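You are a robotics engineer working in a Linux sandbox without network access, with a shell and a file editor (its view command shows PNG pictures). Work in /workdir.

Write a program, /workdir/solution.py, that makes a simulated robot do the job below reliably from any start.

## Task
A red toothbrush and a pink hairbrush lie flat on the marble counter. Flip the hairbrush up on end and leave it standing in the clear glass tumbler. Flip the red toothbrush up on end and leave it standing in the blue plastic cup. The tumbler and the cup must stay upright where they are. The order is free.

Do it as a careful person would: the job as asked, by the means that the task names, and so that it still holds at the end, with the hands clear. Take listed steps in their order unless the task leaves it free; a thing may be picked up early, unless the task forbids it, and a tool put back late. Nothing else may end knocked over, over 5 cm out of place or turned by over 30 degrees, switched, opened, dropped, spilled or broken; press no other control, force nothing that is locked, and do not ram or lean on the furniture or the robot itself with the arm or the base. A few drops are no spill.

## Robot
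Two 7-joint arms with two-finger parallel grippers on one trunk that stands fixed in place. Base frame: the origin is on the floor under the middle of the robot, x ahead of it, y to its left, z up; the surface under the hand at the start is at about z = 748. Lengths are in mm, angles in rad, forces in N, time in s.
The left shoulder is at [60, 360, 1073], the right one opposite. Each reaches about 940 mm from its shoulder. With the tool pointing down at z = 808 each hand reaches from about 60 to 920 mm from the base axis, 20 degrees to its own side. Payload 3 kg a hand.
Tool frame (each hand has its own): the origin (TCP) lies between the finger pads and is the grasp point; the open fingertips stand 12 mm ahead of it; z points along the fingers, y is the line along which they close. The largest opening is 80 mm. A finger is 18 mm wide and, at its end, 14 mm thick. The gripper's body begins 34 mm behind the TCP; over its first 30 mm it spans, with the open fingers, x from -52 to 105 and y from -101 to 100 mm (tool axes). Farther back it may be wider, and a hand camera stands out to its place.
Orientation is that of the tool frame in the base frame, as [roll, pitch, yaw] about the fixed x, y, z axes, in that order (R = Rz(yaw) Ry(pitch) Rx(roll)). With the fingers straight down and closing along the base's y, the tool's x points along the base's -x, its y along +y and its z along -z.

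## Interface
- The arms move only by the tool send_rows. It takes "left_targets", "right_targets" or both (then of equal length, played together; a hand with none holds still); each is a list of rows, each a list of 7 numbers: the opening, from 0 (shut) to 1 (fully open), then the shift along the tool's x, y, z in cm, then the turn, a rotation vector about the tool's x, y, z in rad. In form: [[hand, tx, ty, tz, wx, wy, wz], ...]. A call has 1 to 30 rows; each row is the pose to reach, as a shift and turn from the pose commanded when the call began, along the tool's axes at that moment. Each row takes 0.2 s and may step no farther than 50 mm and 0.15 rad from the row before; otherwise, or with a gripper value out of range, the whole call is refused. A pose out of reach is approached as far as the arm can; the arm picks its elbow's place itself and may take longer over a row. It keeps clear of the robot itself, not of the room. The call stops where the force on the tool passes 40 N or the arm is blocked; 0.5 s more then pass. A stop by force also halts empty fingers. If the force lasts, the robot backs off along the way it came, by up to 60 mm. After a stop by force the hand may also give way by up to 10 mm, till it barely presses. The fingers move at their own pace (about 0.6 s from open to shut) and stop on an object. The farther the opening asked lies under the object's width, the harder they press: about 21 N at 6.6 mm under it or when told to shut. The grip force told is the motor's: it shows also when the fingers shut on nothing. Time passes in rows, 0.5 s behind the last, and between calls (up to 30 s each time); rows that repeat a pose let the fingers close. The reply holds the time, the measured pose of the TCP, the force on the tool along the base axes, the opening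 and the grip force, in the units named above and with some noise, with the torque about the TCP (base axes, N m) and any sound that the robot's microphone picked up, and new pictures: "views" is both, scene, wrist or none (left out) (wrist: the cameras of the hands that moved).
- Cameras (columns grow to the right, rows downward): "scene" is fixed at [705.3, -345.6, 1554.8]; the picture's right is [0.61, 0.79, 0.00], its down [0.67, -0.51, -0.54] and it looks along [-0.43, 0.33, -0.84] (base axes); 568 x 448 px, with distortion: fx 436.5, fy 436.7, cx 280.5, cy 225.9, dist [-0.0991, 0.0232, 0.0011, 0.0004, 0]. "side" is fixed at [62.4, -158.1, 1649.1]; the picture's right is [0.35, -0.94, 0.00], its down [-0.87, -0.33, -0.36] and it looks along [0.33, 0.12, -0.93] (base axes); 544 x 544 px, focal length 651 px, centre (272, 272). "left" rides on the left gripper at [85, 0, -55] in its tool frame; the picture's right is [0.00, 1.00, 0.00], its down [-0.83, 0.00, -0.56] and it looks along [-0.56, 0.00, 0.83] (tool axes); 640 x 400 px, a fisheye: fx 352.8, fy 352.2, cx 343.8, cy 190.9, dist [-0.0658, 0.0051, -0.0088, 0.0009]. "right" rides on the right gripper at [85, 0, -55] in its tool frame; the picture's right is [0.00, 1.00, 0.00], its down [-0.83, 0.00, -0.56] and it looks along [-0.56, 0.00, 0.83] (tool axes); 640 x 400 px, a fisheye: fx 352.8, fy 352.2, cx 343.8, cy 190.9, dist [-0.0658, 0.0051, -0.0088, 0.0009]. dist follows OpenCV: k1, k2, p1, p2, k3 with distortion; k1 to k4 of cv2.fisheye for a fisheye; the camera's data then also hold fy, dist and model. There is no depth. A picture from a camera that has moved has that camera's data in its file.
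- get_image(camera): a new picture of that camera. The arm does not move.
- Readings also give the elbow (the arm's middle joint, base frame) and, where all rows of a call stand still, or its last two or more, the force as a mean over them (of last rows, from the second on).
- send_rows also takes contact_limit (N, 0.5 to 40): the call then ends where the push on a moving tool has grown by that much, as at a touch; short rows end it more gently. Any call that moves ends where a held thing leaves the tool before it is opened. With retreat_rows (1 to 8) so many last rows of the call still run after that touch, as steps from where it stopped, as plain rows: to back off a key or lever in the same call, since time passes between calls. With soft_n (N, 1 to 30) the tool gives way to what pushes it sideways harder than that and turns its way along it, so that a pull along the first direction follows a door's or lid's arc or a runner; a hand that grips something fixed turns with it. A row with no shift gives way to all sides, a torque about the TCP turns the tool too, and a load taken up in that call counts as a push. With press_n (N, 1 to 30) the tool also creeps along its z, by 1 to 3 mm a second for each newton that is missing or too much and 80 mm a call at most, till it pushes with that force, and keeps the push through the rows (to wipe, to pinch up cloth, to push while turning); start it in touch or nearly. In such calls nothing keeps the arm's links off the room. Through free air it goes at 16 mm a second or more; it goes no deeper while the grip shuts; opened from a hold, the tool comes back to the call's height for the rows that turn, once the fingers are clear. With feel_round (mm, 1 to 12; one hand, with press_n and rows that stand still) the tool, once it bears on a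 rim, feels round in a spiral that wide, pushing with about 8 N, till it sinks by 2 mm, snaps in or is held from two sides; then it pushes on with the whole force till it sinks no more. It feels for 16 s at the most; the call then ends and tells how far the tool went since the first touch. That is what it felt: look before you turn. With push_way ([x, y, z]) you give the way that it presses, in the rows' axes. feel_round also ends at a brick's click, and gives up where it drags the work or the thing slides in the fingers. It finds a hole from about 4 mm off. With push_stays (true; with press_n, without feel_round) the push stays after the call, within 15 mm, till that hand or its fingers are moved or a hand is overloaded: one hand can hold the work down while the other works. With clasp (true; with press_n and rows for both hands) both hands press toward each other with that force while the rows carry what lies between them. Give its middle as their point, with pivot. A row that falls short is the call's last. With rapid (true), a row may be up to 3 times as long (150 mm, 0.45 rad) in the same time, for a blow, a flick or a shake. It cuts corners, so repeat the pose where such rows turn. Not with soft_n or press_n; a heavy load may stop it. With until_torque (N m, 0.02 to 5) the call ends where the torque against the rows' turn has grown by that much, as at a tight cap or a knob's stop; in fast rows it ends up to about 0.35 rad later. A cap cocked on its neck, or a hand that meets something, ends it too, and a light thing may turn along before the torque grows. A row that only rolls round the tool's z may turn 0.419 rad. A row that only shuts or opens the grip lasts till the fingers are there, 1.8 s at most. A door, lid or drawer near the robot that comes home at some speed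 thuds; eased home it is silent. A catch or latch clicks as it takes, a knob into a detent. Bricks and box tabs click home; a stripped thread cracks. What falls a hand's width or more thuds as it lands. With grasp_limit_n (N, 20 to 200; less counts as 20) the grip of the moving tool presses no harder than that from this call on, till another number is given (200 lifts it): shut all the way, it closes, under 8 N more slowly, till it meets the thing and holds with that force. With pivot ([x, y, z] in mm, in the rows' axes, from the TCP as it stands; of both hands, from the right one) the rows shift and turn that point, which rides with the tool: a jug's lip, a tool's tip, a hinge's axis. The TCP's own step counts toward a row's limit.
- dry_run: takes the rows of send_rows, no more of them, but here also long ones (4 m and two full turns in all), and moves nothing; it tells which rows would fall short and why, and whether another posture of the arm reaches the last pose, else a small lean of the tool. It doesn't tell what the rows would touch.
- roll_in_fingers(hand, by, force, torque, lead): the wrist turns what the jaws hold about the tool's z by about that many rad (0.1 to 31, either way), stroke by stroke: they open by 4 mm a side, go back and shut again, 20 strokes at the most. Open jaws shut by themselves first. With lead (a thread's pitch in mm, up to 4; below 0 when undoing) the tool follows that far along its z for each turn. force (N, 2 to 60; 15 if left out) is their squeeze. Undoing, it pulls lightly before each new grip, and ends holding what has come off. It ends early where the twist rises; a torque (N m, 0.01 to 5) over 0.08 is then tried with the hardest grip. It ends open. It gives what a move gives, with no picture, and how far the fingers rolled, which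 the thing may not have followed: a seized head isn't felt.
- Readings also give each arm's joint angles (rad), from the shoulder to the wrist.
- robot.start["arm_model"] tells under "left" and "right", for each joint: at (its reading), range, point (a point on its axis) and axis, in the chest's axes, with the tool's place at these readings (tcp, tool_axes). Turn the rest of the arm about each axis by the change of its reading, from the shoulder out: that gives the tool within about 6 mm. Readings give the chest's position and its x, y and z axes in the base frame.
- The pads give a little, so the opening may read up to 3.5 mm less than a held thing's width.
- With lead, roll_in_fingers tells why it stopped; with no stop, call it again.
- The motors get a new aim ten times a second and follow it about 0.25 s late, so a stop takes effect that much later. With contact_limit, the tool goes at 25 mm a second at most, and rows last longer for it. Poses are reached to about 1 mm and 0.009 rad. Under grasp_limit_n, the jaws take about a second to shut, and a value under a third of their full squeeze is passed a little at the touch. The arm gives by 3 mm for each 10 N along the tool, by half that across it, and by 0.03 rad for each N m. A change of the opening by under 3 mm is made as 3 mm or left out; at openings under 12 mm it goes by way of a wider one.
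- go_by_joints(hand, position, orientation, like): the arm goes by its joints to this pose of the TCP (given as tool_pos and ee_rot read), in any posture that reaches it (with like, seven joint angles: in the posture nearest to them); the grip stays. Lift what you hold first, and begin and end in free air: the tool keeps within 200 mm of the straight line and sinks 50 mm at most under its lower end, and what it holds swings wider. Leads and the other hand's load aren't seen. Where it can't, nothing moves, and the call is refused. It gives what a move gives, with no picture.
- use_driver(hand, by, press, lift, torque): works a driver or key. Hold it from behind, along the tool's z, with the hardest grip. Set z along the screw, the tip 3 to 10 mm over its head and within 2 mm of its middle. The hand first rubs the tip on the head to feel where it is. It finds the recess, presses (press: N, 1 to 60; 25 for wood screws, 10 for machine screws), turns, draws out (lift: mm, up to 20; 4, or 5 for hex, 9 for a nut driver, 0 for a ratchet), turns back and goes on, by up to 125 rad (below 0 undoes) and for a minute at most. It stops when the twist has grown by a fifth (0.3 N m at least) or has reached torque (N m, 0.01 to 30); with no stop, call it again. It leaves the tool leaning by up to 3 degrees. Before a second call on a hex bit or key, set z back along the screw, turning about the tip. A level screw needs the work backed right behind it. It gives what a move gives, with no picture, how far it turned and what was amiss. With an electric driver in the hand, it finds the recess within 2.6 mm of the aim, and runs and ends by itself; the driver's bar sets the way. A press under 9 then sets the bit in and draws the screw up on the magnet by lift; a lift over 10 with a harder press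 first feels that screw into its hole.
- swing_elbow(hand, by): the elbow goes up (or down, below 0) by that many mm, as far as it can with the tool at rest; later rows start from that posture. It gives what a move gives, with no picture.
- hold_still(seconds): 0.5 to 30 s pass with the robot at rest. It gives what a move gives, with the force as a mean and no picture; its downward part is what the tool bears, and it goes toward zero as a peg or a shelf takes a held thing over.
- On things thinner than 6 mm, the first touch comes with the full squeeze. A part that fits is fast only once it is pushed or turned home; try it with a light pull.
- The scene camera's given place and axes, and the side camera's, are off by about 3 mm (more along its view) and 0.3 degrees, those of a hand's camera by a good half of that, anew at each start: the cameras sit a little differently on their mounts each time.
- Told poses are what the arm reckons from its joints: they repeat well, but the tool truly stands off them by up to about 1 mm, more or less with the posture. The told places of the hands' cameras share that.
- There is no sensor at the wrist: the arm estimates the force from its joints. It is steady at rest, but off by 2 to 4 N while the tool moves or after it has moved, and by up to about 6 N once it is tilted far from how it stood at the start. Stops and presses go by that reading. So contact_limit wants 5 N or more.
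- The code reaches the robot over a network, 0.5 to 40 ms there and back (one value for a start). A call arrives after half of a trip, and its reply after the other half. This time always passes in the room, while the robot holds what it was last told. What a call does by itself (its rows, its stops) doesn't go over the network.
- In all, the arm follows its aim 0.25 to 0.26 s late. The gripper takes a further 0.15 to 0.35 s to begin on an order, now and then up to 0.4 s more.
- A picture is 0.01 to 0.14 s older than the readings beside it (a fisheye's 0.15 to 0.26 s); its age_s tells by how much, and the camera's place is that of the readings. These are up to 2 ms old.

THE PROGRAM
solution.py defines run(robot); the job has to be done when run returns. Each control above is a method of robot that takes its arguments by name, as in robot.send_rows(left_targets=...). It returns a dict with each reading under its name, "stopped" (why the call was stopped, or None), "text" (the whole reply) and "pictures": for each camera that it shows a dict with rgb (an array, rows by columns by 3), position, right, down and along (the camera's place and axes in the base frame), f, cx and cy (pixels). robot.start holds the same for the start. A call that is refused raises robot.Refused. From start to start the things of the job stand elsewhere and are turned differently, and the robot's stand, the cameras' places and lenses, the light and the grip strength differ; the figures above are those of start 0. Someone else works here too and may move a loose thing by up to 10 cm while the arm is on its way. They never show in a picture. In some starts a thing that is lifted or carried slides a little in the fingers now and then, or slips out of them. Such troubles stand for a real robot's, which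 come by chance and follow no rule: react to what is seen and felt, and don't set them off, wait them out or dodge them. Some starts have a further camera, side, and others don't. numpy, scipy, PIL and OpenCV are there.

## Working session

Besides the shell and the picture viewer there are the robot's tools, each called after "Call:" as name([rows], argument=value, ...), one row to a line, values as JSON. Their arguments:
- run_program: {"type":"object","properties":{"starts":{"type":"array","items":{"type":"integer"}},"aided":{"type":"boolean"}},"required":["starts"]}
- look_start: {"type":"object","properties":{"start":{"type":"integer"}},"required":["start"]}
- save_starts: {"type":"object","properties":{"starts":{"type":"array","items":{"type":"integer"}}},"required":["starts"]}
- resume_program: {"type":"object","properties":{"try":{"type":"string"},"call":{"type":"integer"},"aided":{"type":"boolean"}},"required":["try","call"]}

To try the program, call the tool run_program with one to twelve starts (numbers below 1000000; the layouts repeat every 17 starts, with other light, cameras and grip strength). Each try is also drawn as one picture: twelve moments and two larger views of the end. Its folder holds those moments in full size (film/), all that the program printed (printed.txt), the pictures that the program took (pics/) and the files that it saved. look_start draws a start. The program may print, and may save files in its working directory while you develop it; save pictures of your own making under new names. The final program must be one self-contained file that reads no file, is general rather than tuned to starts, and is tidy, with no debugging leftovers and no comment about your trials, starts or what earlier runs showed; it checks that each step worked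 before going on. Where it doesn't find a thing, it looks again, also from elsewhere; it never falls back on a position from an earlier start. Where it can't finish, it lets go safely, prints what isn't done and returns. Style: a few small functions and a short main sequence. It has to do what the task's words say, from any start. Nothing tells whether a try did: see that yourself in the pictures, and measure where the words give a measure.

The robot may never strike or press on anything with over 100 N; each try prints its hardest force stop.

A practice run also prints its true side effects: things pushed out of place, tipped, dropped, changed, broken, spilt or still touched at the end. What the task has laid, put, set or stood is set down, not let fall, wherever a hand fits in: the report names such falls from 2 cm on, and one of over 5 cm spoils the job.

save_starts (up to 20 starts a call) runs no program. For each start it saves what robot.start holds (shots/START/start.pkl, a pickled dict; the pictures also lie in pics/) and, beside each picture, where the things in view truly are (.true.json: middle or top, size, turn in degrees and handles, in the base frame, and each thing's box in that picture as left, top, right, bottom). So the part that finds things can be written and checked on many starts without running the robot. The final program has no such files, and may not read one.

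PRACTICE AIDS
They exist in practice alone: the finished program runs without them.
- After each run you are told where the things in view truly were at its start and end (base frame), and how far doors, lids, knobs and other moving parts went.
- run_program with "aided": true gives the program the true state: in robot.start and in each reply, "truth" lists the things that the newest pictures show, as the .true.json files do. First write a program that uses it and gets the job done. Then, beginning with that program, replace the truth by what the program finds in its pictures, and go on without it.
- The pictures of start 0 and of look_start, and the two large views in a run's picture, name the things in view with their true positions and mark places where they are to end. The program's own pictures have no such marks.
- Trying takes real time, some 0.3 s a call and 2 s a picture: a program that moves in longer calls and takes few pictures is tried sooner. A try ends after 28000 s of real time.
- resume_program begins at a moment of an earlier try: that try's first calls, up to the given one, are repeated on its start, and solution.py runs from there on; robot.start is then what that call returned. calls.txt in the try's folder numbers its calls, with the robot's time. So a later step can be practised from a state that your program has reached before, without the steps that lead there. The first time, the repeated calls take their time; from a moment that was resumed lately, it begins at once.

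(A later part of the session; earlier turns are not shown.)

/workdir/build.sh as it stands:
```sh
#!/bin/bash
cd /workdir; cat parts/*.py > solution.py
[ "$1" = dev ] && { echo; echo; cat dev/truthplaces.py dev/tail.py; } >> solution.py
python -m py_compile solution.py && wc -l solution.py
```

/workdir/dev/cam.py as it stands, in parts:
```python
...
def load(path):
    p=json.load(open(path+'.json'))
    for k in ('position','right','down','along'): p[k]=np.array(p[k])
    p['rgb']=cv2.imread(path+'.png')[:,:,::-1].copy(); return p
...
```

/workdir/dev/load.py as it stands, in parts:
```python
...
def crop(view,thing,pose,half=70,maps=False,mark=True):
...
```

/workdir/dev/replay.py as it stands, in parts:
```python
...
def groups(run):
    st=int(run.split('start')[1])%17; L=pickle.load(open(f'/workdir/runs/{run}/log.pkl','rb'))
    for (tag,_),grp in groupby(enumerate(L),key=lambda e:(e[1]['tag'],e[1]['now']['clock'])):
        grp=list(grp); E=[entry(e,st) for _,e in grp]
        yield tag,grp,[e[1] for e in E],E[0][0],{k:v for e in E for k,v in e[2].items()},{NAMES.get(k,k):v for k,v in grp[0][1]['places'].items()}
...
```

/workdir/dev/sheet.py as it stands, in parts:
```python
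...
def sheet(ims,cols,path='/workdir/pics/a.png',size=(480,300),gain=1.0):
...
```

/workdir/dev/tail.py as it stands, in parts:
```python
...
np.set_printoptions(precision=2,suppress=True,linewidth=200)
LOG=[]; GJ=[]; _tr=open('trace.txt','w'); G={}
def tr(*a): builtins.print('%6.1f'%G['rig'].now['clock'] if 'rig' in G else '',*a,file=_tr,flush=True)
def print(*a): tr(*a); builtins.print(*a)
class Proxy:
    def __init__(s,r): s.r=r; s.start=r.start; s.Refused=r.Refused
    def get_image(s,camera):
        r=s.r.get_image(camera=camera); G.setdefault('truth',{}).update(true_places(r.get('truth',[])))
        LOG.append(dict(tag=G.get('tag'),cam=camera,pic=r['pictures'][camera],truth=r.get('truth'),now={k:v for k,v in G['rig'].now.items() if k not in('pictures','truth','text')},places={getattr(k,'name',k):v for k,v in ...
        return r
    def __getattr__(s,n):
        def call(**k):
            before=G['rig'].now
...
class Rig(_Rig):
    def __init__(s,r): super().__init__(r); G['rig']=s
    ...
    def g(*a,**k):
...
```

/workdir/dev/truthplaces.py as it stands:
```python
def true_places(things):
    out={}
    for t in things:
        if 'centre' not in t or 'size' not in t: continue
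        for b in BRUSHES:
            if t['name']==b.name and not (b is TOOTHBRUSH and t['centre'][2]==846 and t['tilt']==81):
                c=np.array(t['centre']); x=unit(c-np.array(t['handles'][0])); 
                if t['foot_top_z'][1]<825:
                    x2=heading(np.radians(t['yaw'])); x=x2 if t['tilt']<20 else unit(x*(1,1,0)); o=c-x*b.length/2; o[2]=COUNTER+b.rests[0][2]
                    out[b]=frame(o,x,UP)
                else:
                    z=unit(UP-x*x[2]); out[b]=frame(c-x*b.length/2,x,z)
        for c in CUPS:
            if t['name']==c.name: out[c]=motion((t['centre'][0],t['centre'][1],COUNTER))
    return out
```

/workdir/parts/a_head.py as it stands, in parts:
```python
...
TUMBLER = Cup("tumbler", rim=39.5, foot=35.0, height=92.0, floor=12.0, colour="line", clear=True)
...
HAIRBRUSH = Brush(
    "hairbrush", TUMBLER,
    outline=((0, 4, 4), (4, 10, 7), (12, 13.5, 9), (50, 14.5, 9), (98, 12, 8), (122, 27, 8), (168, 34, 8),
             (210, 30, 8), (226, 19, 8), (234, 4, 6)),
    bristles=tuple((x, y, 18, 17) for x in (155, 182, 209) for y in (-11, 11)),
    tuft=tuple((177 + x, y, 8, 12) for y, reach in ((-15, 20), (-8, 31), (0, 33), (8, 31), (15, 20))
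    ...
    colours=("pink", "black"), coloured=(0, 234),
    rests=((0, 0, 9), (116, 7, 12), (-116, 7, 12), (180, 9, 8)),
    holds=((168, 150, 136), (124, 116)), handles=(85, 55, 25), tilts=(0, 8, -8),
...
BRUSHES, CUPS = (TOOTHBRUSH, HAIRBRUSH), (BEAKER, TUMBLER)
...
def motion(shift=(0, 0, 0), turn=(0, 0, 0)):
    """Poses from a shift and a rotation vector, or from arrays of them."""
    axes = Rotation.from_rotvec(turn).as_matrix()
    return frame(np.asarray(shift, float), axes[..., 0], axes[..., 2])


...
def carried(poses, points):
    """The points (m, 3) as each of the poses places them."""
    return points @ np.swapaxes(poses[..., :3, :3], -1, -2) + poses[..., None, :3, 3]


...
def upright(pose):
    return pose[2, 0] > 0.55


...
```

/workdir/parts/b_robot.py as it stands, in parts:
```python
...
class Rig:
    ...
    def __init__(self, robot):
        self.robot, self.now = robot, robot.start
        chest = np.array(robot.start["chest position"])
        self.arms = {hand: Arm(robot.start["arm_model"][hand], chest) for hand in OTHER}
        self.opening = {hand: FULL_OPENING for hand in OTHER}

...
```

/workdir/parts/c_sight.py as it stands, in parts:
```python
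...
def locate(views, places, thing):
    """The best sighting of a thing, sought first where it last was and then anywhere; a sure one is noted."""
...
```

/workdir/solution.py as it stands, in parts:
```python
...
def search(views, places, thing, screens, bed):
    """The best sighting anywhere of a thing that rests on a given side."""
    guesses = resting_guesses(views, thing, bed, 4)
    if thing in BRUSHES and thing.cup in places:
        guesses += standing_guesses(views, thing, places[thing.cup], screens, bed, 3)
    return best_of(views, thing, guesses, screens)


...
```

```bash
cd /workdir && for s in 61 1 3 8; do echo == $s; awk '/PLAN hairbrush/{p=1} p' runs/023_start$s/trace.txt | grep -v 'tooth\|plast\|tumbl\|watcher\|SURVEY\|Setback: dropped' | cut -c1-210 | grep -v "survey hairb NO"; done
```

```text
== 61
 250.0 PLAN hairbrush right stand cost 7.5 d 168 tilt -0 side 1 toward 162 cpu 3.5
 267.1    aim m0.92 d3 err [-2. -4.  0. -2. -5.  0.]
 270.9    aim m0.81 d3 err [-4. -7.  0. -4. -6.  0.]
 276.5  pick None w 67.2
 276.5    stopped send_rows stopped in row 6 (right hand): the held thing left the tool; the commanded pose is now the measured one
 280.2 DROP w 0.0
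 284.5 LANDED {'name': 'hairbrush', 'centre': [452.0, 251.0, 768.0], 'size': [234.0, 68.0, 40.0], 'yaw': -136.0, 'tilt': 3, 'foot_top_z': [746.0, 790.0], 'handles': [[503.0, 300.0, 757.0]]}
 290.0    let_go hairb OK n2 m0.88 e0.60 [537. 327. 757.] (array([-0.73, -0.68,  0.  ]), 'roll 0') d18 err [ 1. -6.  0. -1. -3.  0.]
 293.0    refused go_by_joints it found no way there; nothing moved
 293.0    refused go_by_joints it found no way there; nothing moved
 295.2    refused go_by_joints it found no way there; nothing moved
 300.1    survey hairb OK n2 m0.82 e0.48 [536. 330. 757.] (array([-0.72, -0.7 ,  0.  ]), 'roll 0') d4 err [-0. -2.  0.  1. -3.  0.]
 300.1 PLAN hairbrush right stand cost 7.4 d 170 tilt 8 side 1 toward 144 cpu 3.9
 317.6    aim m0.94 d2 err [-1. -5.  0. -1. -5.  0.]
 321.4    aim m0.86 d2 err [-2. -6.  0. -2. -6.  0.]
 327.2  pick None w 67.2
 331.4 DROP w 67.2
 335.1 LANDED {'name': 'hairbrush', 'centre': [405.0, 296.0, 768.0], 'size': [234.0, 68.0, 40.0], 'yaw': -136.0, 'tilt': 3, 'foot_top_z': [746.0, 790.0], 'handles': [[455.0, 345.0, 757.0]]}
 340.6    let_go hairb OK n10 m0.87 e0.51 [490. 370. 757.] (array([-0.73, -0.68,  0.  ]), 'roll 0') d66 err [ 1. -7.  0. -1. -5.  0.]
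 350.1    survey hairb OK n2 m0.82 e0.44 [488. 376. 757.] (array([-0.72, -0.7 ,  0.  ]), 'roll 0') d6 err [-1. -1.  0.  0. -2.  0.]
 350.1 PLAN hairbrush right stand cost 7.5 d 168 tilt -0 side 1 toward 162 cpu 3.7
 368.8    aim m0.93 d4 err [-2. -5.  0. -1. -5.  0.]
 373.5    aim m0.87 d2 err [-3. -7.  0. -3. -7.  0.]
 379.0  pick None w 67.2
 385.2 DROP w 67.2
 389.3 LANDED {'name': 'hairbrush', 'centre': [387.0, 418.0, 769.0], 'size': [234.0, 68.0, 40.0], 'yaw': -159.0, 'tilt': 116, 'foot_top_z': [716.0, 822.0], 'handles': [[449.0, 453.0, 766.0]]}
 394.8    let_go hairb OK n34 m0.81 e0.28 [492. 464. 760.] (array([-0.92, -0.36,  0.12]), 'roll -116') d178 err [  3. -12.   3.  -9.  18.  32.]
 404.5    refused go_by_joints it found no way there; nothing moved
 404.5    refused go_by_joints it found no way there; nothing moved
 406.5    refused go_by_joints it found no way there; nothing moved
 413.9    survey hairb OK n2 m0.70 e0.29 [494. 468. 760.] (array([-0.93, -0.34,  0.12]), 'roll -116') d8 err [ 5. -8.  3. -9. 27. 32.]
 413.9 PLAN hairbrush left stand cost 8.3 d 123 tilt -0 side 1 toward -108 cpu 2.0
 429.9    aim m0.89 d3 err [  5.  -6.   3. -10.  30.  32.]
 433.8    aim m0.83 d3 err [  2.  -8.   3. -13.  30.  32.]
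 439.7  pick None w 17.4
 445.0 DROP w 17.4
 449.9 LANDED {'name': 'hairbrush', 'centre': [390.0, 448.0, 768.0], 'size': [234.0, 68.0, 40.0], 'yaw': 171.0, 'tilt': 3, 'foot_top_z': [746.0, 790.0], 'handles': [[459.0, 437.0, 757.0]]}
 455.4    let_go hairb OK n10 m0.71 e0.35 [505. 430. 757.] (array([-0.99,  0.17,  0.  ]), 'roll 0') d84 err [-0. -0.  0.  0.  2.  0.]
 464.9    survey hairb OK n2 m0.67 e0.26 [505. 429. 757.] (array([-0.99,  0.16,  0.  ]), 'roll 0') d1 err [-0. -1.  0.  0.  1.  0.]
 464.9 PLAN hairbrush left stand cost 8.6 d 166 tilt -8 side 1 toward 18 cpu 2.3
 480.1    aim m0.89 d1 err [ 0. -1.  0.  1.  0.  0.]
 483.9    aim m0.83 d2 err [-1.  0.  0. -1.  0.  0.]
 489.5  pick None w 67.2
 495.7    held m0.54 e0.27 butt [ 4.3  0.2 -7.1] deg [ 3.  -3.5  0.2] err [-8. -5.  3. 24. 10.  3.]
 503.0    held m0.64 e0.38 butt [2.8 0.8 2.3] deg [-0.6  0.7 -0.2] err [-10.  -5.   7.  25.  10.   3.]
 507.4  insert True w 67.2
 513.0    let_go hairb OK n1 m0.71 e0.64 [408.  59. 768.] (array([0.53, 0.15, 0.84]), 'roll 10') d22 err [-5. -2.  8. 20.  6. -7.]
 522.1    survey hairb OK n1 m0.69 e0.38 [415.  55. 760.] (array([0.5 , 0.21, 0.84]), 'roll 5') d12 err [  2.  -7.   0.  21.  16. -14.]
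== 1
  66.5 PLAN hairbrush right stand cost 6.9 d 168 tilt -0 side 1 toward -36 cpu 3.8
  81.2    aim m0.89 d1 err [ 0. -0.  0.  3. -0.  0.]
  85.0    aim m0.89 d2 err [ 2. -2.  0.  2. -2.  0.]
  90.4  pick None w 67.3
  95.0 DROP w 67.3
  99.2 LANDED {'name': 'hairbrush', 'centre': [417.0, 232.0, 768.0], 'size': [234.0, 68.0, 40.0], 'yaw': -105.0, 'tilt': 179, 'foot_top_z': [745.0, 790.0], 'handles': [[436.0, 301.0, 777.0]]}
 104.6    let_go hairb OK n34 m0.84 e0.36 [449. 347. 756.] (array([-0.25, -0.95,  0.16]), 'roll 180') d107 err [ 1.  2. -1.  4.  4. 36.]
 118.8    survey hairb OK n2 m0.79 e0.29 [458. 345. 756.] (array([-0.33, -0.93,  0.16]), 'roll 180') d9 err [10.  1. -1. -5.  8. 36.]
 118.8 PLAN hairbrush right stand cost 5.5 d 149 tilt 0 side 1 toward -54 cpu 3.8
 135.1    aim m0.82 d8 err [ 6. -2. -1.  2.  2. 36.]
 138.9    aim m0.79 d5 err [ 2.  0. -1.  5.  2. 36.]
 144.3  pick None w 63.7
 148.3 DROP w 63.7
 152.0 LANDED {'name': 'hairbrush', 'centre': [721.0, 355.0, 636.0], 'size': [234.0, 68.0, 40.0], 'yaw': 122.0, 'tilt': 2, 'foot_top_z': [612.0, 661.0], 'handles': [[758.0, 296.0, 623.0]]}
 155.6    let_go hairb NO n34 m0.28 e0.03 [681. 185. 757.] (array([-0.39,  0.92,  0.  ]), 'roll 0') d346 err [-102.  -71.    0.  -70.  -54.    0.]
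 155.6    refused go_by_joints it found no way there; nothing moved
 164.2    refused go_by_joints it found no way there; nothing moved
 165.2    refused go_by_joints it found no way there; nothing moved
== 3
  75.1 PLAN hairbrush right shift cost 5.3 d 85 tilt -0 side 1 toward -79 cpu 1.9
  83.5    aim m0.89 d8 err [ 5.  5.  0. -4.  3.  0.]
  87.3    aim m0.92 d3 err [ 2.  3.  0. -3.  2.  0.]
  93.0  pick None w 24.7
  96.6  shift None w 24.7
 102.6    let_go hairb OK n2 m0.86 e0.30 [307. 207. 757.] (array([ 0.16, -0.99,  0.  ]), 'roll 0') d6 err [ 3.  0.  0. -3. -1.  0.]
 106.4    survey hairb OK n2 m0.79 e0.48 [303. 203. 757.] (array([ 0.2 , -0.98,  0.  ]), 'roll 0') d6 err [-0. -4.  0.  2. -3.  0.]
 106.4 PLAN hairbrush right stand cost 7.1 d 168 tilt -0 side 1 toward -18 cpu 3.7
 119.0    aim m0.89 d5 err [-0.  1.  0. -0.  1.  0.]
 122.9    aim m0.81 d2 err [ 0. -0.  0. -0. -0.  0.]
 128.3  pick None w 67.3
 133.4 DROP w 67.3
 137.8 LANDED {'name': 'hairbrush', 'centre': [226.0, 69.0, 69.0], 'size': [234.0, 68.0, 40.0], 'yaw': -131.0, 'tilt': 89, 'foot_top_z': [-11.0, 148.0], 'handles': [[276.0, 110.0, 39.0]]}
 143.2    let_go hairb NO n34 m0.29 e0.03 [263. 399. 760.] (array([-0.67, -0.73,  0.12]), 'roll -116') d349 err [-53. 256.   3. -29. 233.  32.]
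== 8
  79.2 PLAN hairbrush left stand cost 9.8 d 166 tilt -8 side 1 toward -108 cpu 1.4
 103.9    aim m0.94 d0 err [-1. -1.  0.  1. -2.  0.]
 107.7    aim m0.92 d1 err [-1. -2.  0. -1. -2.  0.]
 113.3  pick None w 67.5
 117.3 DROP w 67.5
 120.5 LANDED {'name': 'hairbrush', 'centre': [324.0, 582.0, 768.0], 'size': [234.0, 68.0, 40.0], 'yaw': -118.0, 'tilt': 3, 'foot_top_z': [746.0, 790.0], 'handles': [[358.0, 644.0, 757.0]]}
 124.2    let_go hairb OK n2 m0.82 e0.53 [379. 683. 757.] (array([-0.47, -0.88,  0.  ]), 'roll 0') d59 err [-0. -2.  0. -1. -2.  0.]
 134.1    survey hairb OK n34 m0.56 e0.16 [379. 684. 757.] (array([-0.47, -0.88,  0.  ]), 'roll 0') d1 err [ 0. -2.  0. -0. -1.  0.]
 134.1 PLAN hairbrush left stand cost 9.1 d 166 tilt -8 side 1 toward -126 cpu 1.8
 157.8    aim m0.92 d0 err [-0. -2.  0. -0. -2.  0.]
 161.9    aim m0.92 d2 err [-1. -3.  0. -1. -3.  0.]
 167.3  pick None w 67.1
 172.5 DROP w 67.1
 177.1 LANDED {'name': 'hairbrush', 'centre': [251.0, 621.0, 768.0], 'size': [234.0, 68.0, 40.0], 'yaw': -145.0, 'tilt': 3, 'foot_top_z': [746.0, 790.0], 'handles': [[308.0, 661.0, 757.0]]}
 182.4    let_go hairb OK n34 m0.63 e0.29 [346. 686. 757.] (array([-0.81, -0.58,  0.  ]), 'roll 0') d135 err [-1. -2.  0. -0. -3.  0.]
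 194.8    survey hairb OK n34 m0.64 e0.14 [347. 688. 757.] (array([-0.82, -0.58,  0.  ]), 'roll 0') d2 err [ 0. -0.  0.  1. -1.  0.]
 194.8 PLAN hairbrush left stand cost 10.3 d 148 tilt -8 side 1 toward 108 cpu 0.9
 215.9    aim m0.93 d2 err [-2. -1.  0. -1. -3.  0.]
 220.1    aim m0.87 d1 err [-2. -0.  0. -1. -2.  0.]
 226.3  pick None w 65.1
 231.9 DROP w 65.1
 236.7 LANDED {'name': 'hairbrush', 'centre': [87.0, 864.0, 20.0], 'size': [234.0, 68.0, 40.0], 'yaw': -127.0, 'tilt': 3, 'foot_top_z': [-2.0, 42.0], 'handles': [[129.0, 920.0, 9.0]]}
 242.1    let_go hairb NO n34 m0.42 e0.04 [ 257. -121.  757.] (array([-0.6,  0.8,  0. ]), 'roll 0') d812 err [   99. -1078.     0.   100.  -704.     0.]
```

```bash
cd /workdir && sed -i 's/(180, 9, 8))/(180, 0, 30))/' parts/a_head.py && python - <<'E'
s=open('dev/tail.py').read()
s=s.replace("def __init__(s,r): s.r=r; s.start=r.start; s.Refused=r.Refused","""def __init__(s,r):
        s.r=r; s.start=dict(r.start); s.Refused=r.Refused
        if r.start['clock']>0:
            builtins.print('resumed; keys',list(r.start)[-6:]); s.start['pictures']={'left':0,'right':0,'scene':0}
            try: r.get_image(camera='side'); s.start['pictures']['side']=0
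            except Exception: pass
            if 'arm_model' not in s.start: s.start['arm_model']=ARM_MODEL""")
import pickle
m=pickle.load(open('shots/0/start.pkl','rb'))['arm_model']
s=s.replace("LOG=[]; GJ","ARM_MODEL=%r\nLOG=[]; GJ"%m)
open('dev/tail.py','w').write(s)
E
./build.sh dev; awk '$2>386 && $2<396' runs/023_start61/calls.txt; echo; awk '$2>96 && $2<106' runs/023_start1/calls.txt; echo; awk '$2>147 && $2<157' runs/021_start61/calls.txt
```

```text
1298 solution.py
235 387.1 s send_rows
236 389.3 s send_rows
237 389.3 s get_image
238 390.9 s send_rows
239 392.4 s send_rows
240 394.8 s send_rows
241 394.8 s get_image
242 394.9 s get_image

60 96.9 s send_rows
61 99.2 s send_rows
62 99.2 s get_image
63 100.8 s send_rows
64 102.3 s send_rows
65 104.6 s send_rows
66 104.6 s get_image
67 104.6 s get_image

91 148.2 s send_rows
92 149.9 s go_by_joints
93 151.3 s send_rows
94 153.4 s send_rows
95 155.6 s send_rows
96 155.6 s get_image
97 155.7 s get_image
```

Call:
resume_program(try="023_start1", call=65, aided=true)

```text
start 1: the program ran to its end; ended at 181 s after 47 calls; force stops 0; side effects: none; picture: runs/024_start1/film.png
truly, at the start (base frame, mm): hairbrush middle [342.0, 251.0, 768.0], turned -91.0 degrees; tumbler top [462.0, 90.0, 760.0], turned 136.0 degrees; toothbrush middle [266.0, 88.0, 756.0], turned -97.0 degrees; beaker top [377.0, -112.0, 752.0], turned -169.0 degrees; plastic cup middle [377.0, -112.0, 798.0], turned -169.0 degrees; bar of soap middle [785.0, -200.0, 772.0], turned -81.0 degrees; lid middle [895.0, -185.0, 949.0], turned -80.0 degrees; tumbler middle [462.0, 90.0, 794.0], turned 136.0 degrees; soap dish middle [785.0, -200.0, 760.0], turned -85.0 degrees; tap lever middle [848.0, 497.0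, 844.0], turned to -0.0 degrees (shut 0.0, open 40.0); soap pump bottle pump middle [897.0, -61.0, 906.0], slid to -0.0 (shut 0.0, open 13.0); tap temperature dial middle [867.0, 496.0, 836.0], turned to 0.0 degrees (shut 0.0, open 90.0); top vanity drawer middle [498.0, -283.0, 653.0], slid to 0.0 (shut 0.0, open 575.0); blue cloth middle [609.0, -434.0, 749.0], its own corners [[462.0, -579.0, 749.0], [743.0, -581.0, 749.0], [751.0, -298.0, 749.0], [469.0, -295.0, 749.0]], 100% lying open; mouthwash bottle middle [895.0, -185.0, 854.0], turned -80.0 degrees; sponge middle [798.0, -337.0, 764.0]
truly, at the end (base frame, mm): hairbrush middle [491.0, 53.0, 853.0], turned -54.0 degrees; tumbler top [462.0, 90.0, 760.0], turned 136.0 degrees; toothbrush middle [390.0, -124.0, 838.0], turned -36.0 degrees; beaker top [376.0, -112.0, 752.0], turned -169.0 degrees
truly, parts that move: tap lever turns from 0 (shut) to 40 (open) degrees: -0 at the start, -0 to -0 on the way, -0 at the end; soap pump bottle pump slides from 0 (shut) to 13 (open) mm: -0 at the start, -0 to -0 on the way, -0 at the end; tap temperature dial turns from 0 (shut) to 90 (open) degrees: 0 at the start, 0 to 0 on the way, 0 at the end; top vanity drawer slides from 0 (shut) to 575 (open) mm: 0 at the start, 0 to 0 on the way, 0 at the end; second vanity drawer slides from 0 (shut) to 575 (open) mm: 0 at the start, 0 to 0 on the way, 0 at the end; pop-up drain stopper slides from 0 (shut) to 10 (open) mm: -0 at the start, -0 to -0 on the way, -0 at the end; socket switch turns from -7 (shut) to 7 (open) degrees: -7 at the start, -7 to -7 on the way, -7 at the end
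resumed; keys ["right joints allow a turn about the tool's z of", 'chest position', 'chest axes', 'truth', 'pictures', 'arm_model']
Done: the toothbrush stands in the plastic cup.
Done: the hairbrush stands in the tumbler.
```

Call:
resume_program(try="021_start61", call=95, aided=true)

```text
start 61: the program ran to its end; ended at 237 s after 51 calls; force stops 0; side effects: none; picture: runs/025_start61/film.png
truly, at the start (base frame, mm): hairbrush middle [448.0, 256.0, 768.0], turned -142.0 degrees; tumbler top [434.0, 67.0, 760.0], turned -93.0 degrees; toothbrush middle [378.0, -313.0, 756.0], turned -127.0 degrees; beaker top [432.0, -158.0, 752.0], turned -72.0 degrees; plastic cup middle [432.0, -158.0, 798.0], turned -72.0 degrees; blue cloth middle [709.0, -484.0, 749.0], its own corners [[562.0, -629.0, 749.0], [843.0, -631.0, 749.0], [851.0, -348.0, 749.0], [570.0, -345.0, 749.0]], 100% lying open; tumbler middle [434.0, 67.0, 794.0], turned -93.0 degrees; top vanity drawer middle [598.0, -333.0, 653.0], slid to 0.0 (shut 0.0, open 575.0); tap lever middle [948.0, 447.0, 844.0], turned to -0.0 degrees (shut 0.0, open 40.0)
truly, at the end (base frame, mm): hairbrush middle [387.0, 63.0, 853.0], turned -180.0 degrees; tumbler top [434.0, 67.0, 760.0], turned -93.0 degrees; toothbrush middle [416.0, -167.0, 838.0], turned -146.0 degrees; beaker top [432.0, -158.0, 752.0], turned -72.0 degrees
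truly, parts that move: top vanity drawer slides from 0 (shut) to 575 (open) mm: 0 at the start, 0 to 0 on the way, 0 at the end; tap lever turns from 0 (shut) to 40 (open) degrees: -0 at the start, -0 to -0 on the way, -0 at the end; second vanity drawer slides from 0 (shut) to 575 (open) mm: 0 at the start, 0 to 0 on the way, 0 at the end; third vanity drawer slides from 0 (shut) to 575 (open) mm: 0 at the start, 0 to 0 on the way, 0 at the end; tap temperature dial turns from 0 (shut) to 90 (open) degrees: 0 at the start, 0 to 0 on the way, 0 at the end; towel ring turns from 0 (shut) to 100 (open) degrees: 0 at the start, 0 to 0 on the way, 0 at the end
resumed; keys ["right joints allow a turn about the tool's z of", 'chest position', 'chest axes', 'truth', 'pictures', 'arm_model']
Done: the toothbrush stands in the plastic cup.
Done: the hairbrush stands in the tumbler.
```

```bash
cd /workdir; cut -c1-200 runs/024_start1/trace.txt; echo; cut -c1-200 runs/025_start61/trace.txt; export OMP_NUM_THREADS=1 OPENBLAS_NUM_THREADS=1; cat > /tmp/a.py <<'E'
__name__='x'; exec(open('/workdir/dev/replay.py').read())
ims=[]
for run in ('024_start1','025_start61'):
    G=list(groups(run))
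    for tag,grp,views,rig,pl,places in G[-3:]:
        if tag=='insert': views=views[1:3]
        if tag=='survey': views=[views[0],views[2]]
        pose=motion(places[TUMBLER][:3,3]+(0,0,40))
        for v in views[:2]: ims.append(crop(v,TUMBLER,pose,160,mark=False))
sheet(ims,6,'/tmp/s.png',(260,260))
E
python /tmp/a.py
```

```text
 111.3    survey plast OK n4 m0.72 e0.26 [ 377. -108.  748.]   
 111.3    survey tumbl OK n4 m0.42 e0.10 [464.  91. 748.]   
 111.3    survey tooth OK n7 m0.71 e0.24 [357. -98. 752.] (array([ 0.41, -0.29,  0.86]), 'roll 7')  err [ -5.   4.   2.  17.  -7. -10.]
 111.3    survey hairb OK n32 m0.84 e0.31 [450. 348. 778.] (array([-0.27, -0.96,  0.  ]), 'roll 180')  err [ 2.  3. 21. -0.  3. 21.]
 111.3 SURVEY missing [] cpu 15.8
 111.3 PLAN hairbrush right stand cost 6.5 d 150 tilt -0 side 1 toward -54 cpu 3.9
 141.8  watcher at [193.  -5. 562.] cpu 0.2
 141.8    aim m0.94 d4 err [ 3. -1. 21.  1. -0. 21.]
 145.7    aim m0.95 d3 err [ 2.  1. 21.  3.  1. 21.]
 151.1  pick None w 64.4
 157.0    insert tumbl OK n1 m0.52 e0.08 [462.  87. 748.]  d4 err [-0. -3.]
 157.0    held m0.58 e0.32 butt [1.2 2.4 0.2] deg [-2.4  0.2 -0.9] err [  4.  -5.   0. -16.  22.   7.]
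 162.1    insert tumbl OK n1 m0.49 e0.04 [462.  88. 748.]  d4 err [-0. -2.]
 162.1    held m0.57 e0.26 butt [ 0.4  1.  -0.6] deg [-0.9  0.  -0.4] err [  2.  -4.  -0. -15.  22.   8.]
 166.2  insert True w 64.4
 171.5    let_go hairb OK n1 m0.81 e0.47 [449. 117. 769.] (array([ 0.33, -0.46,  0.83]), 'roll -174') d22 err [  4.  -2.   1. -12.  23.  24.]
 181.1    survey plast OK n1 m0.77 e0.27 [ 376. -109.  748.]  d1 err [-0.  3.]
 181.1    survey tumbl OK n1 m0.42 e0.08 [462.  92. 748.]  d2 err [0. 2.]
 181.1    survey tooth OK n1 m0.73 e0.25 [356. -97. 749.] (array([ 0.41, -0.28,  0.87]), 'roll 7') d4 err [ -7.   4.  -1.  15.  -4. -12.]
 181.1    survey hairb OK n1 m0.72 e0.33 [450. 118. 764.] (array([ 0.33, -0.48,  0.81]), 'roll 177') d10 err [  5.  -1.  -4. -10.  18.  16.]
 181.1 SURVEY missing [] cpu 1.2
 181.1 Done: the toothbrush stands in the plastic cup.
 181.1 Done: the hairbrush stands in the tumbler.

 162.6    survey plast OK n4 m0.75 e0.26 [ 431. -156.  748.]   
 162.6    survey tumbl NO n4 m0.29 e0.02 [434.  68. 748.]   
 162.6    survey tooth OK n7 m0.49 e0.13 [ 449. -151.  751.] (array([-0.4 , -0.26,  0.88]), 'roll 4')  err [  3.  -4.   1. -13. -13.  -8.]
 162.6    survey hairb OK n20 m0.64 e0.27 [513. 233. 760.] (array([-0.85,  0.51,  0.12]), 'roll -116')  err [-2. -6.  3. 15. 23. 32.]
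 176.4    survey tumbl OK n4 m0.49 e0.25 [436.  66. 748.]   err [ 2. -1.]
 176.4 SURVEY missing [] cpu 11.3
 176.4 PLAN hairbrush right stand cost 7.8 d 125 tilt 8 side 1 toward 162 cpu 3.2
 191.5  watcher at [ -6. 532. 435.] cpu 0.3
 191.5    aim m0.77 d5 err [-6. -9.  3. 13. 24. 32.]
 195.4    aim m0.77 d5 err [-10.  -5.   3.   8.  26.  32.]
 201.3  pick None w 17.5
 208.3    insert tumbl OK n1 m0.33 e0.02 [433.  68. 748.]  d3 err [-1.  1.]
 208.3    held m0.75 e0.27 butt [ -0.3 -10.4  -2.2] deg [-0.1 -0.8  5.2] err [-2. -5.  1.  7. 27.  4.]
 213.8    insert tumbl OK n1 m0.37 e0.03 [433.  67. 748.]  d3 err [-1.  0.]
 213.8    held m0.74 e0.24 butt [ 0.9  2.3 -0.7] deg [-0.  -0.2 -0.8] err [-4. -4.  2.  6. 27.  4.]
 217.8  insert True w 17.4
 223.8    let_go hairb OK n30 m0.74 e0.34 [457.  61. 760.] (array([-0.56,  0.01,  0.83]), 'roll -177') d47 err [-10.  -3.  -7.  19.   3.  16.]
 237.2    survey plast OK n1 m0.79 e0.26 [ 431. -157.  748.]  d1 err [-1.  1.]
 237.2    survey tumbl OK n1 m0.25 e0.00 [435.  68. 748.]  d2 err [1. 1.]
 237.2    survey tooth OK n8 m0.55 e0.15 [ 454. -154.  748.] (array([-0.42, -0.23,  0.88]), 'roll 7') d6 err [  7.  -7.  -2. -12. -11. -11.]
 237.2    survey hairb OK n29 m0.53 e0.27 [457.  59. 760.] (array([-0.55,  0.04,  0.83]), 'roll 178') d5 err [-10.  -6.  -8.  21.   8.  17.]
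 237.2 SURVEY missing [] cpu 13.9
 237.2 Done: the toothbrush stands in the plastic cup.
 237.2 Done: the hairbrush stands in the tumbler.
```

View /tmp/s.png

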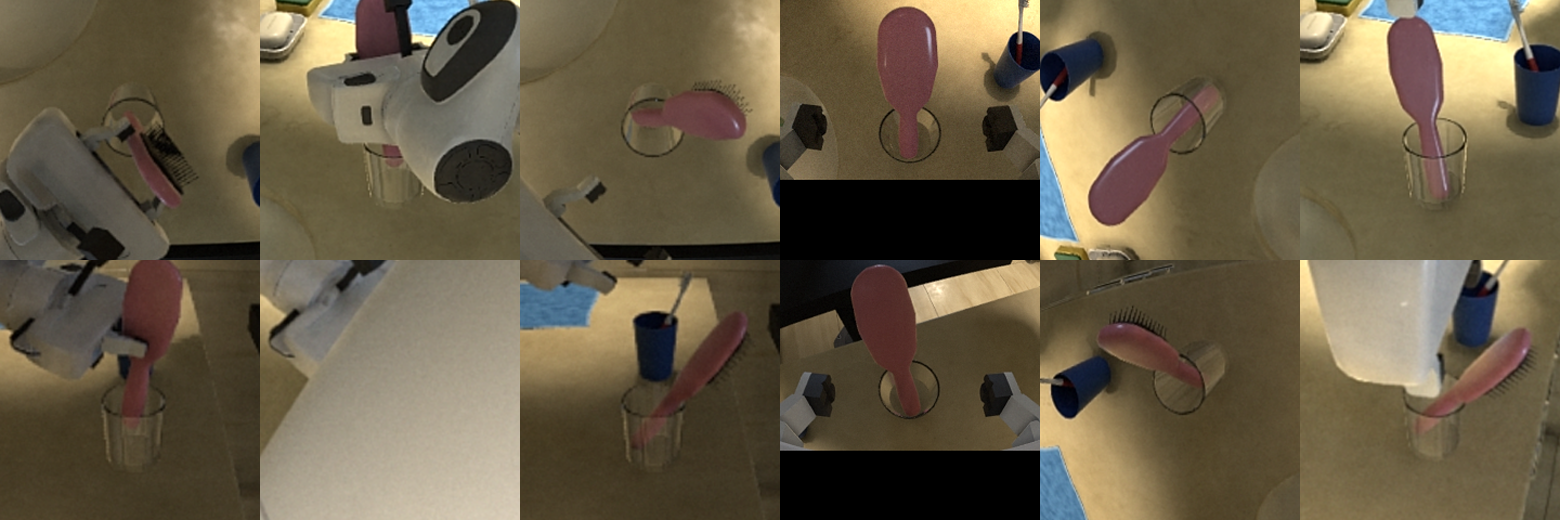

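```bash
cd /workdir && export OMP_NUM_THREADS=1 OPENBLAS_NUM_THREADS=1; cat > dev/bedtest.py <<'E'
__name__='x'; exec(open('/workdir/dev/replay.py').read())
b=HAIRBRUSH; n=bad=0
for run in sys.argv[1:]:
    for tag,grp,views,rig,pl,places in groups(run):
        if tag not in('survey','let_go') or len(views)<2 or b not in pl: continue
        if tag=='let_go' and b not in places: continue
        if tag=='survey' and b not in places:
            for c in CUPS: locate(views,places,c)
        T=[x for g in grp for x in g[1]['truth'] if x['name']=='hairbrush'][0]
        s=locate(views,places,b); n+=1
        roll=np.degrees(np.arctan2(*s.pose[2,1:3])); off=np.linalg.norm(carried(s.pose,np.array([[117,0,11]]))[0]-T['centre'])
        if off>14 or abs(roll)>45 or not s.sure: print(run,tag,grp[0][1]['now']['clock'],'sure',s.sure,'m%.2f'%s.match,'roll %.0f'%roll,'off %.0f'%off,'tilt',T['tilt'],'up',upright(s.pose),flush=True); bad+=1
print(n,bad)
E
R=$(ls runs | grep -E '^0(19|20|21)_' | grep -v start61); A=$(echo "$R" | awk 'NR%2'); B=$(echo "$R" | awk 'NR%2==0'); (timeout 560 python dev/bedtest.py $A > /tmp/A.txt 2>&1 & timeout 560 python dev/bedtest.py $B > /tmp/B.txt 2>&1; wait); cat /tmp/A.txt /tmp/B.txt
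```

```text
019_start23 let_go 47.9 sure False m0.45 roll -116 off 213 tilt 3 up False
019_start26 let_go 48.6 sure True m0.48 roll 0 off 323 tilt 3 up False
019_start29 let_go 53.0 sure True m0.60 roll 0 off 192 tilt 3 up False
019_start32 let_go 92.1 sure True m0.47 roll 0 off 814 tilt 3 up False
020_start36 let_go 73.4 sure True m0.45 roll 30 off 30 tilt 56 up True
020_start36 let_go 274.0 sure False m0.58 roll -13 off 28 tilt 56 up True
020_start38 let_go 51.1 sure True m0.35 roll -5 off 432 tilt 3 up True
020_start40 let_go 48.1 sure False m0.37 roll -116 off 303 tilt 3 up False
020_start42 let_go 82.2 sure True m0.43 roll 0 off 577 tilt 55 up False
020_start44 let_go 97.2 sure False m0.38 roll 0 off 323 tilt 3 up False
021_start46 let_go 57.9 sure True m0.62 roll 0 off 190 tilt 3 up False
021_start50 let_go 40.2 sure True m0.48 roll -116 off 280 tilt 3 up False
021_start50 let_go 94.2 sure True m0.39 roll 0 off 342 tilt 3 up False
132 13
019_start22 let_go 28.4 sure True m0.43 roll 0 off 965 tilt 3 up False
019_start27 let_go 89.2 sure True m0.40 roll 0 off 366 tilt 3 up False
019_start30 let_go 91.0 sure False m0.53 roll 0 off 21 tilt 3 up False
020_start37 let_go 52.8 sure True m0.40 roll -116 off 329 tilt 3 up False
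020_start39 let_go 49.1 sure True m0.38 roll 0 off 982 tilt 3 up False
020_start41 let_go 90.9 sure True m0.49 roll 116 off 416 tilt 55 up False
020_start41 let_go 140.8 sure True m0.73 roll -56 off 12 tilt 55 up True
020_start43 let_go 62.1 sure False m0.33 roll 0 off 190 tilt 3 up False
020_start45 let_go 287.2 sure True m0.31 roll 0 off 478 tilt 55 up False
021_start49 let_go 142.7 sure True m0.45 roll 0 off 617 tilt 3 up False
119 10
```

```bash
cd /workdir && ./build.sh && awk 'length>120 {print FILENAME": "FNR": "length}' solution.py; python -m pyflakes solution.py 2>&1 | head; python -m pycodestyle --max-line-length=120 solution.py 2>&1 | head; python - <<'E'
import ast,re
src=open('/workdir/solution.py').read(); t=ast.parse(src)
names=[n.name for n in ast.walk(t) if isinstance(n,(ast.FunctionDef,ast.ClassDef))]
names+=[x.id for n in t.body if isinstance(n,ast.Assign) for tg in n.targets for x in ast.walk(tg) if isinstance(x,ast.Name)]
names+=[n.target.id for n in ast.walk(t) if isinstance(n,ast.AnnAssign)]
names+=[a.asname or a.name for n in t.body if isinstance(n,(ast.Import,ast.ImportFrom)) for a in n.names]
print([n for n in set(names) if len(re.findall(r'\b'+n+r'\b',src))<2])
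print(max((n.end_lineno-n.lineno+1,n.name) for n in ast.walk(t) if isinstance(n,ast.FunctionDef)))
print(re.findall(r'\n{4,}',src), [l for l in src.splitlines() if l!=l.rstrip()])
print([l for l in src.splitlines() if re.search(r'open\(|pickle|truth|trial|start \d',l)])
E
(timeout 500 python dev/simjob.py $(seq 0 16) 2>&1 | tail -20)
```

```text
1207 solution.py
python3.13: No module named pyflakes
python3.13: No module named pycodestyle
['run', '__call__']
(22, 'plan_entry')
[] []
[]
0 t10 h r stand 7.1 w598 in189 n19 | t l SHIFT 5.4  | t l stand 10.7 w612 in77 n34
1 t8 t r stand 8.9 w337 in54 n22 | h r stand 6.9 w453 in119 n19
2 t8 h r stand 7.0 w330 in66 n23 | t l stand 8.4 w341 in78 n17
3 t10 t l stand 8.8 w459 in125 n37 | h r SHIFT 5.5  | h l stand 7.0 w335 in66 n13
4 t5 t l stand 8.8 w612 in128 n26 | h l stand 9.4 w333 in96 n16
5 t6 t r stand 9.6 w336 in150 n26 | h l stand 7.2 w333 in27 n22
6 t6 t l stand 9.3 w611 in137 n17 | h r stand 7.0 w451 in86 n22
7 t7 t l stand 9.6 w457 in48 n33 | h r stand 7.9 NOWATCH in30 n49
8 t4 t l stand 10.2 w603 in34 n40 | h l stand 9.5 w335 in74 n22
9 t6 t r stand 8.8 w455 in57 n30 | h l stand 8.8 w335 in120 n21
10 t8 t l stand 10.7 w612 in72 n27 | h r stand 7.5 w451 in112 n22
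11 t11 h r stand 7.4 w602 in66 n23 | t r SHIFT 6.0  | t r stand 9.0 w603 in120 n25
12 t6 t r stand 10.7 w458 in128 n33 | h l stand 8.1 w333 in12 n15
13 t4 t r stand 9.0 w337 in93 n28 | h l stand 7.7 w451 in96 n30
14 t5 t l stand 10.7 w462 in69 n18 | h l stand 7.2 w449 in64 n23
15 t6 t l stand 8.7 w458 in127 n21 | h l stand 7.6 w333 in36 n28
16 t4 t r stand 11.0 w337 in66 n41 | h l stand 7.2 w331 in46 n24
```

```bash
cd /workdir && ./build.sh dev
```

```text
1298 solution.py
```

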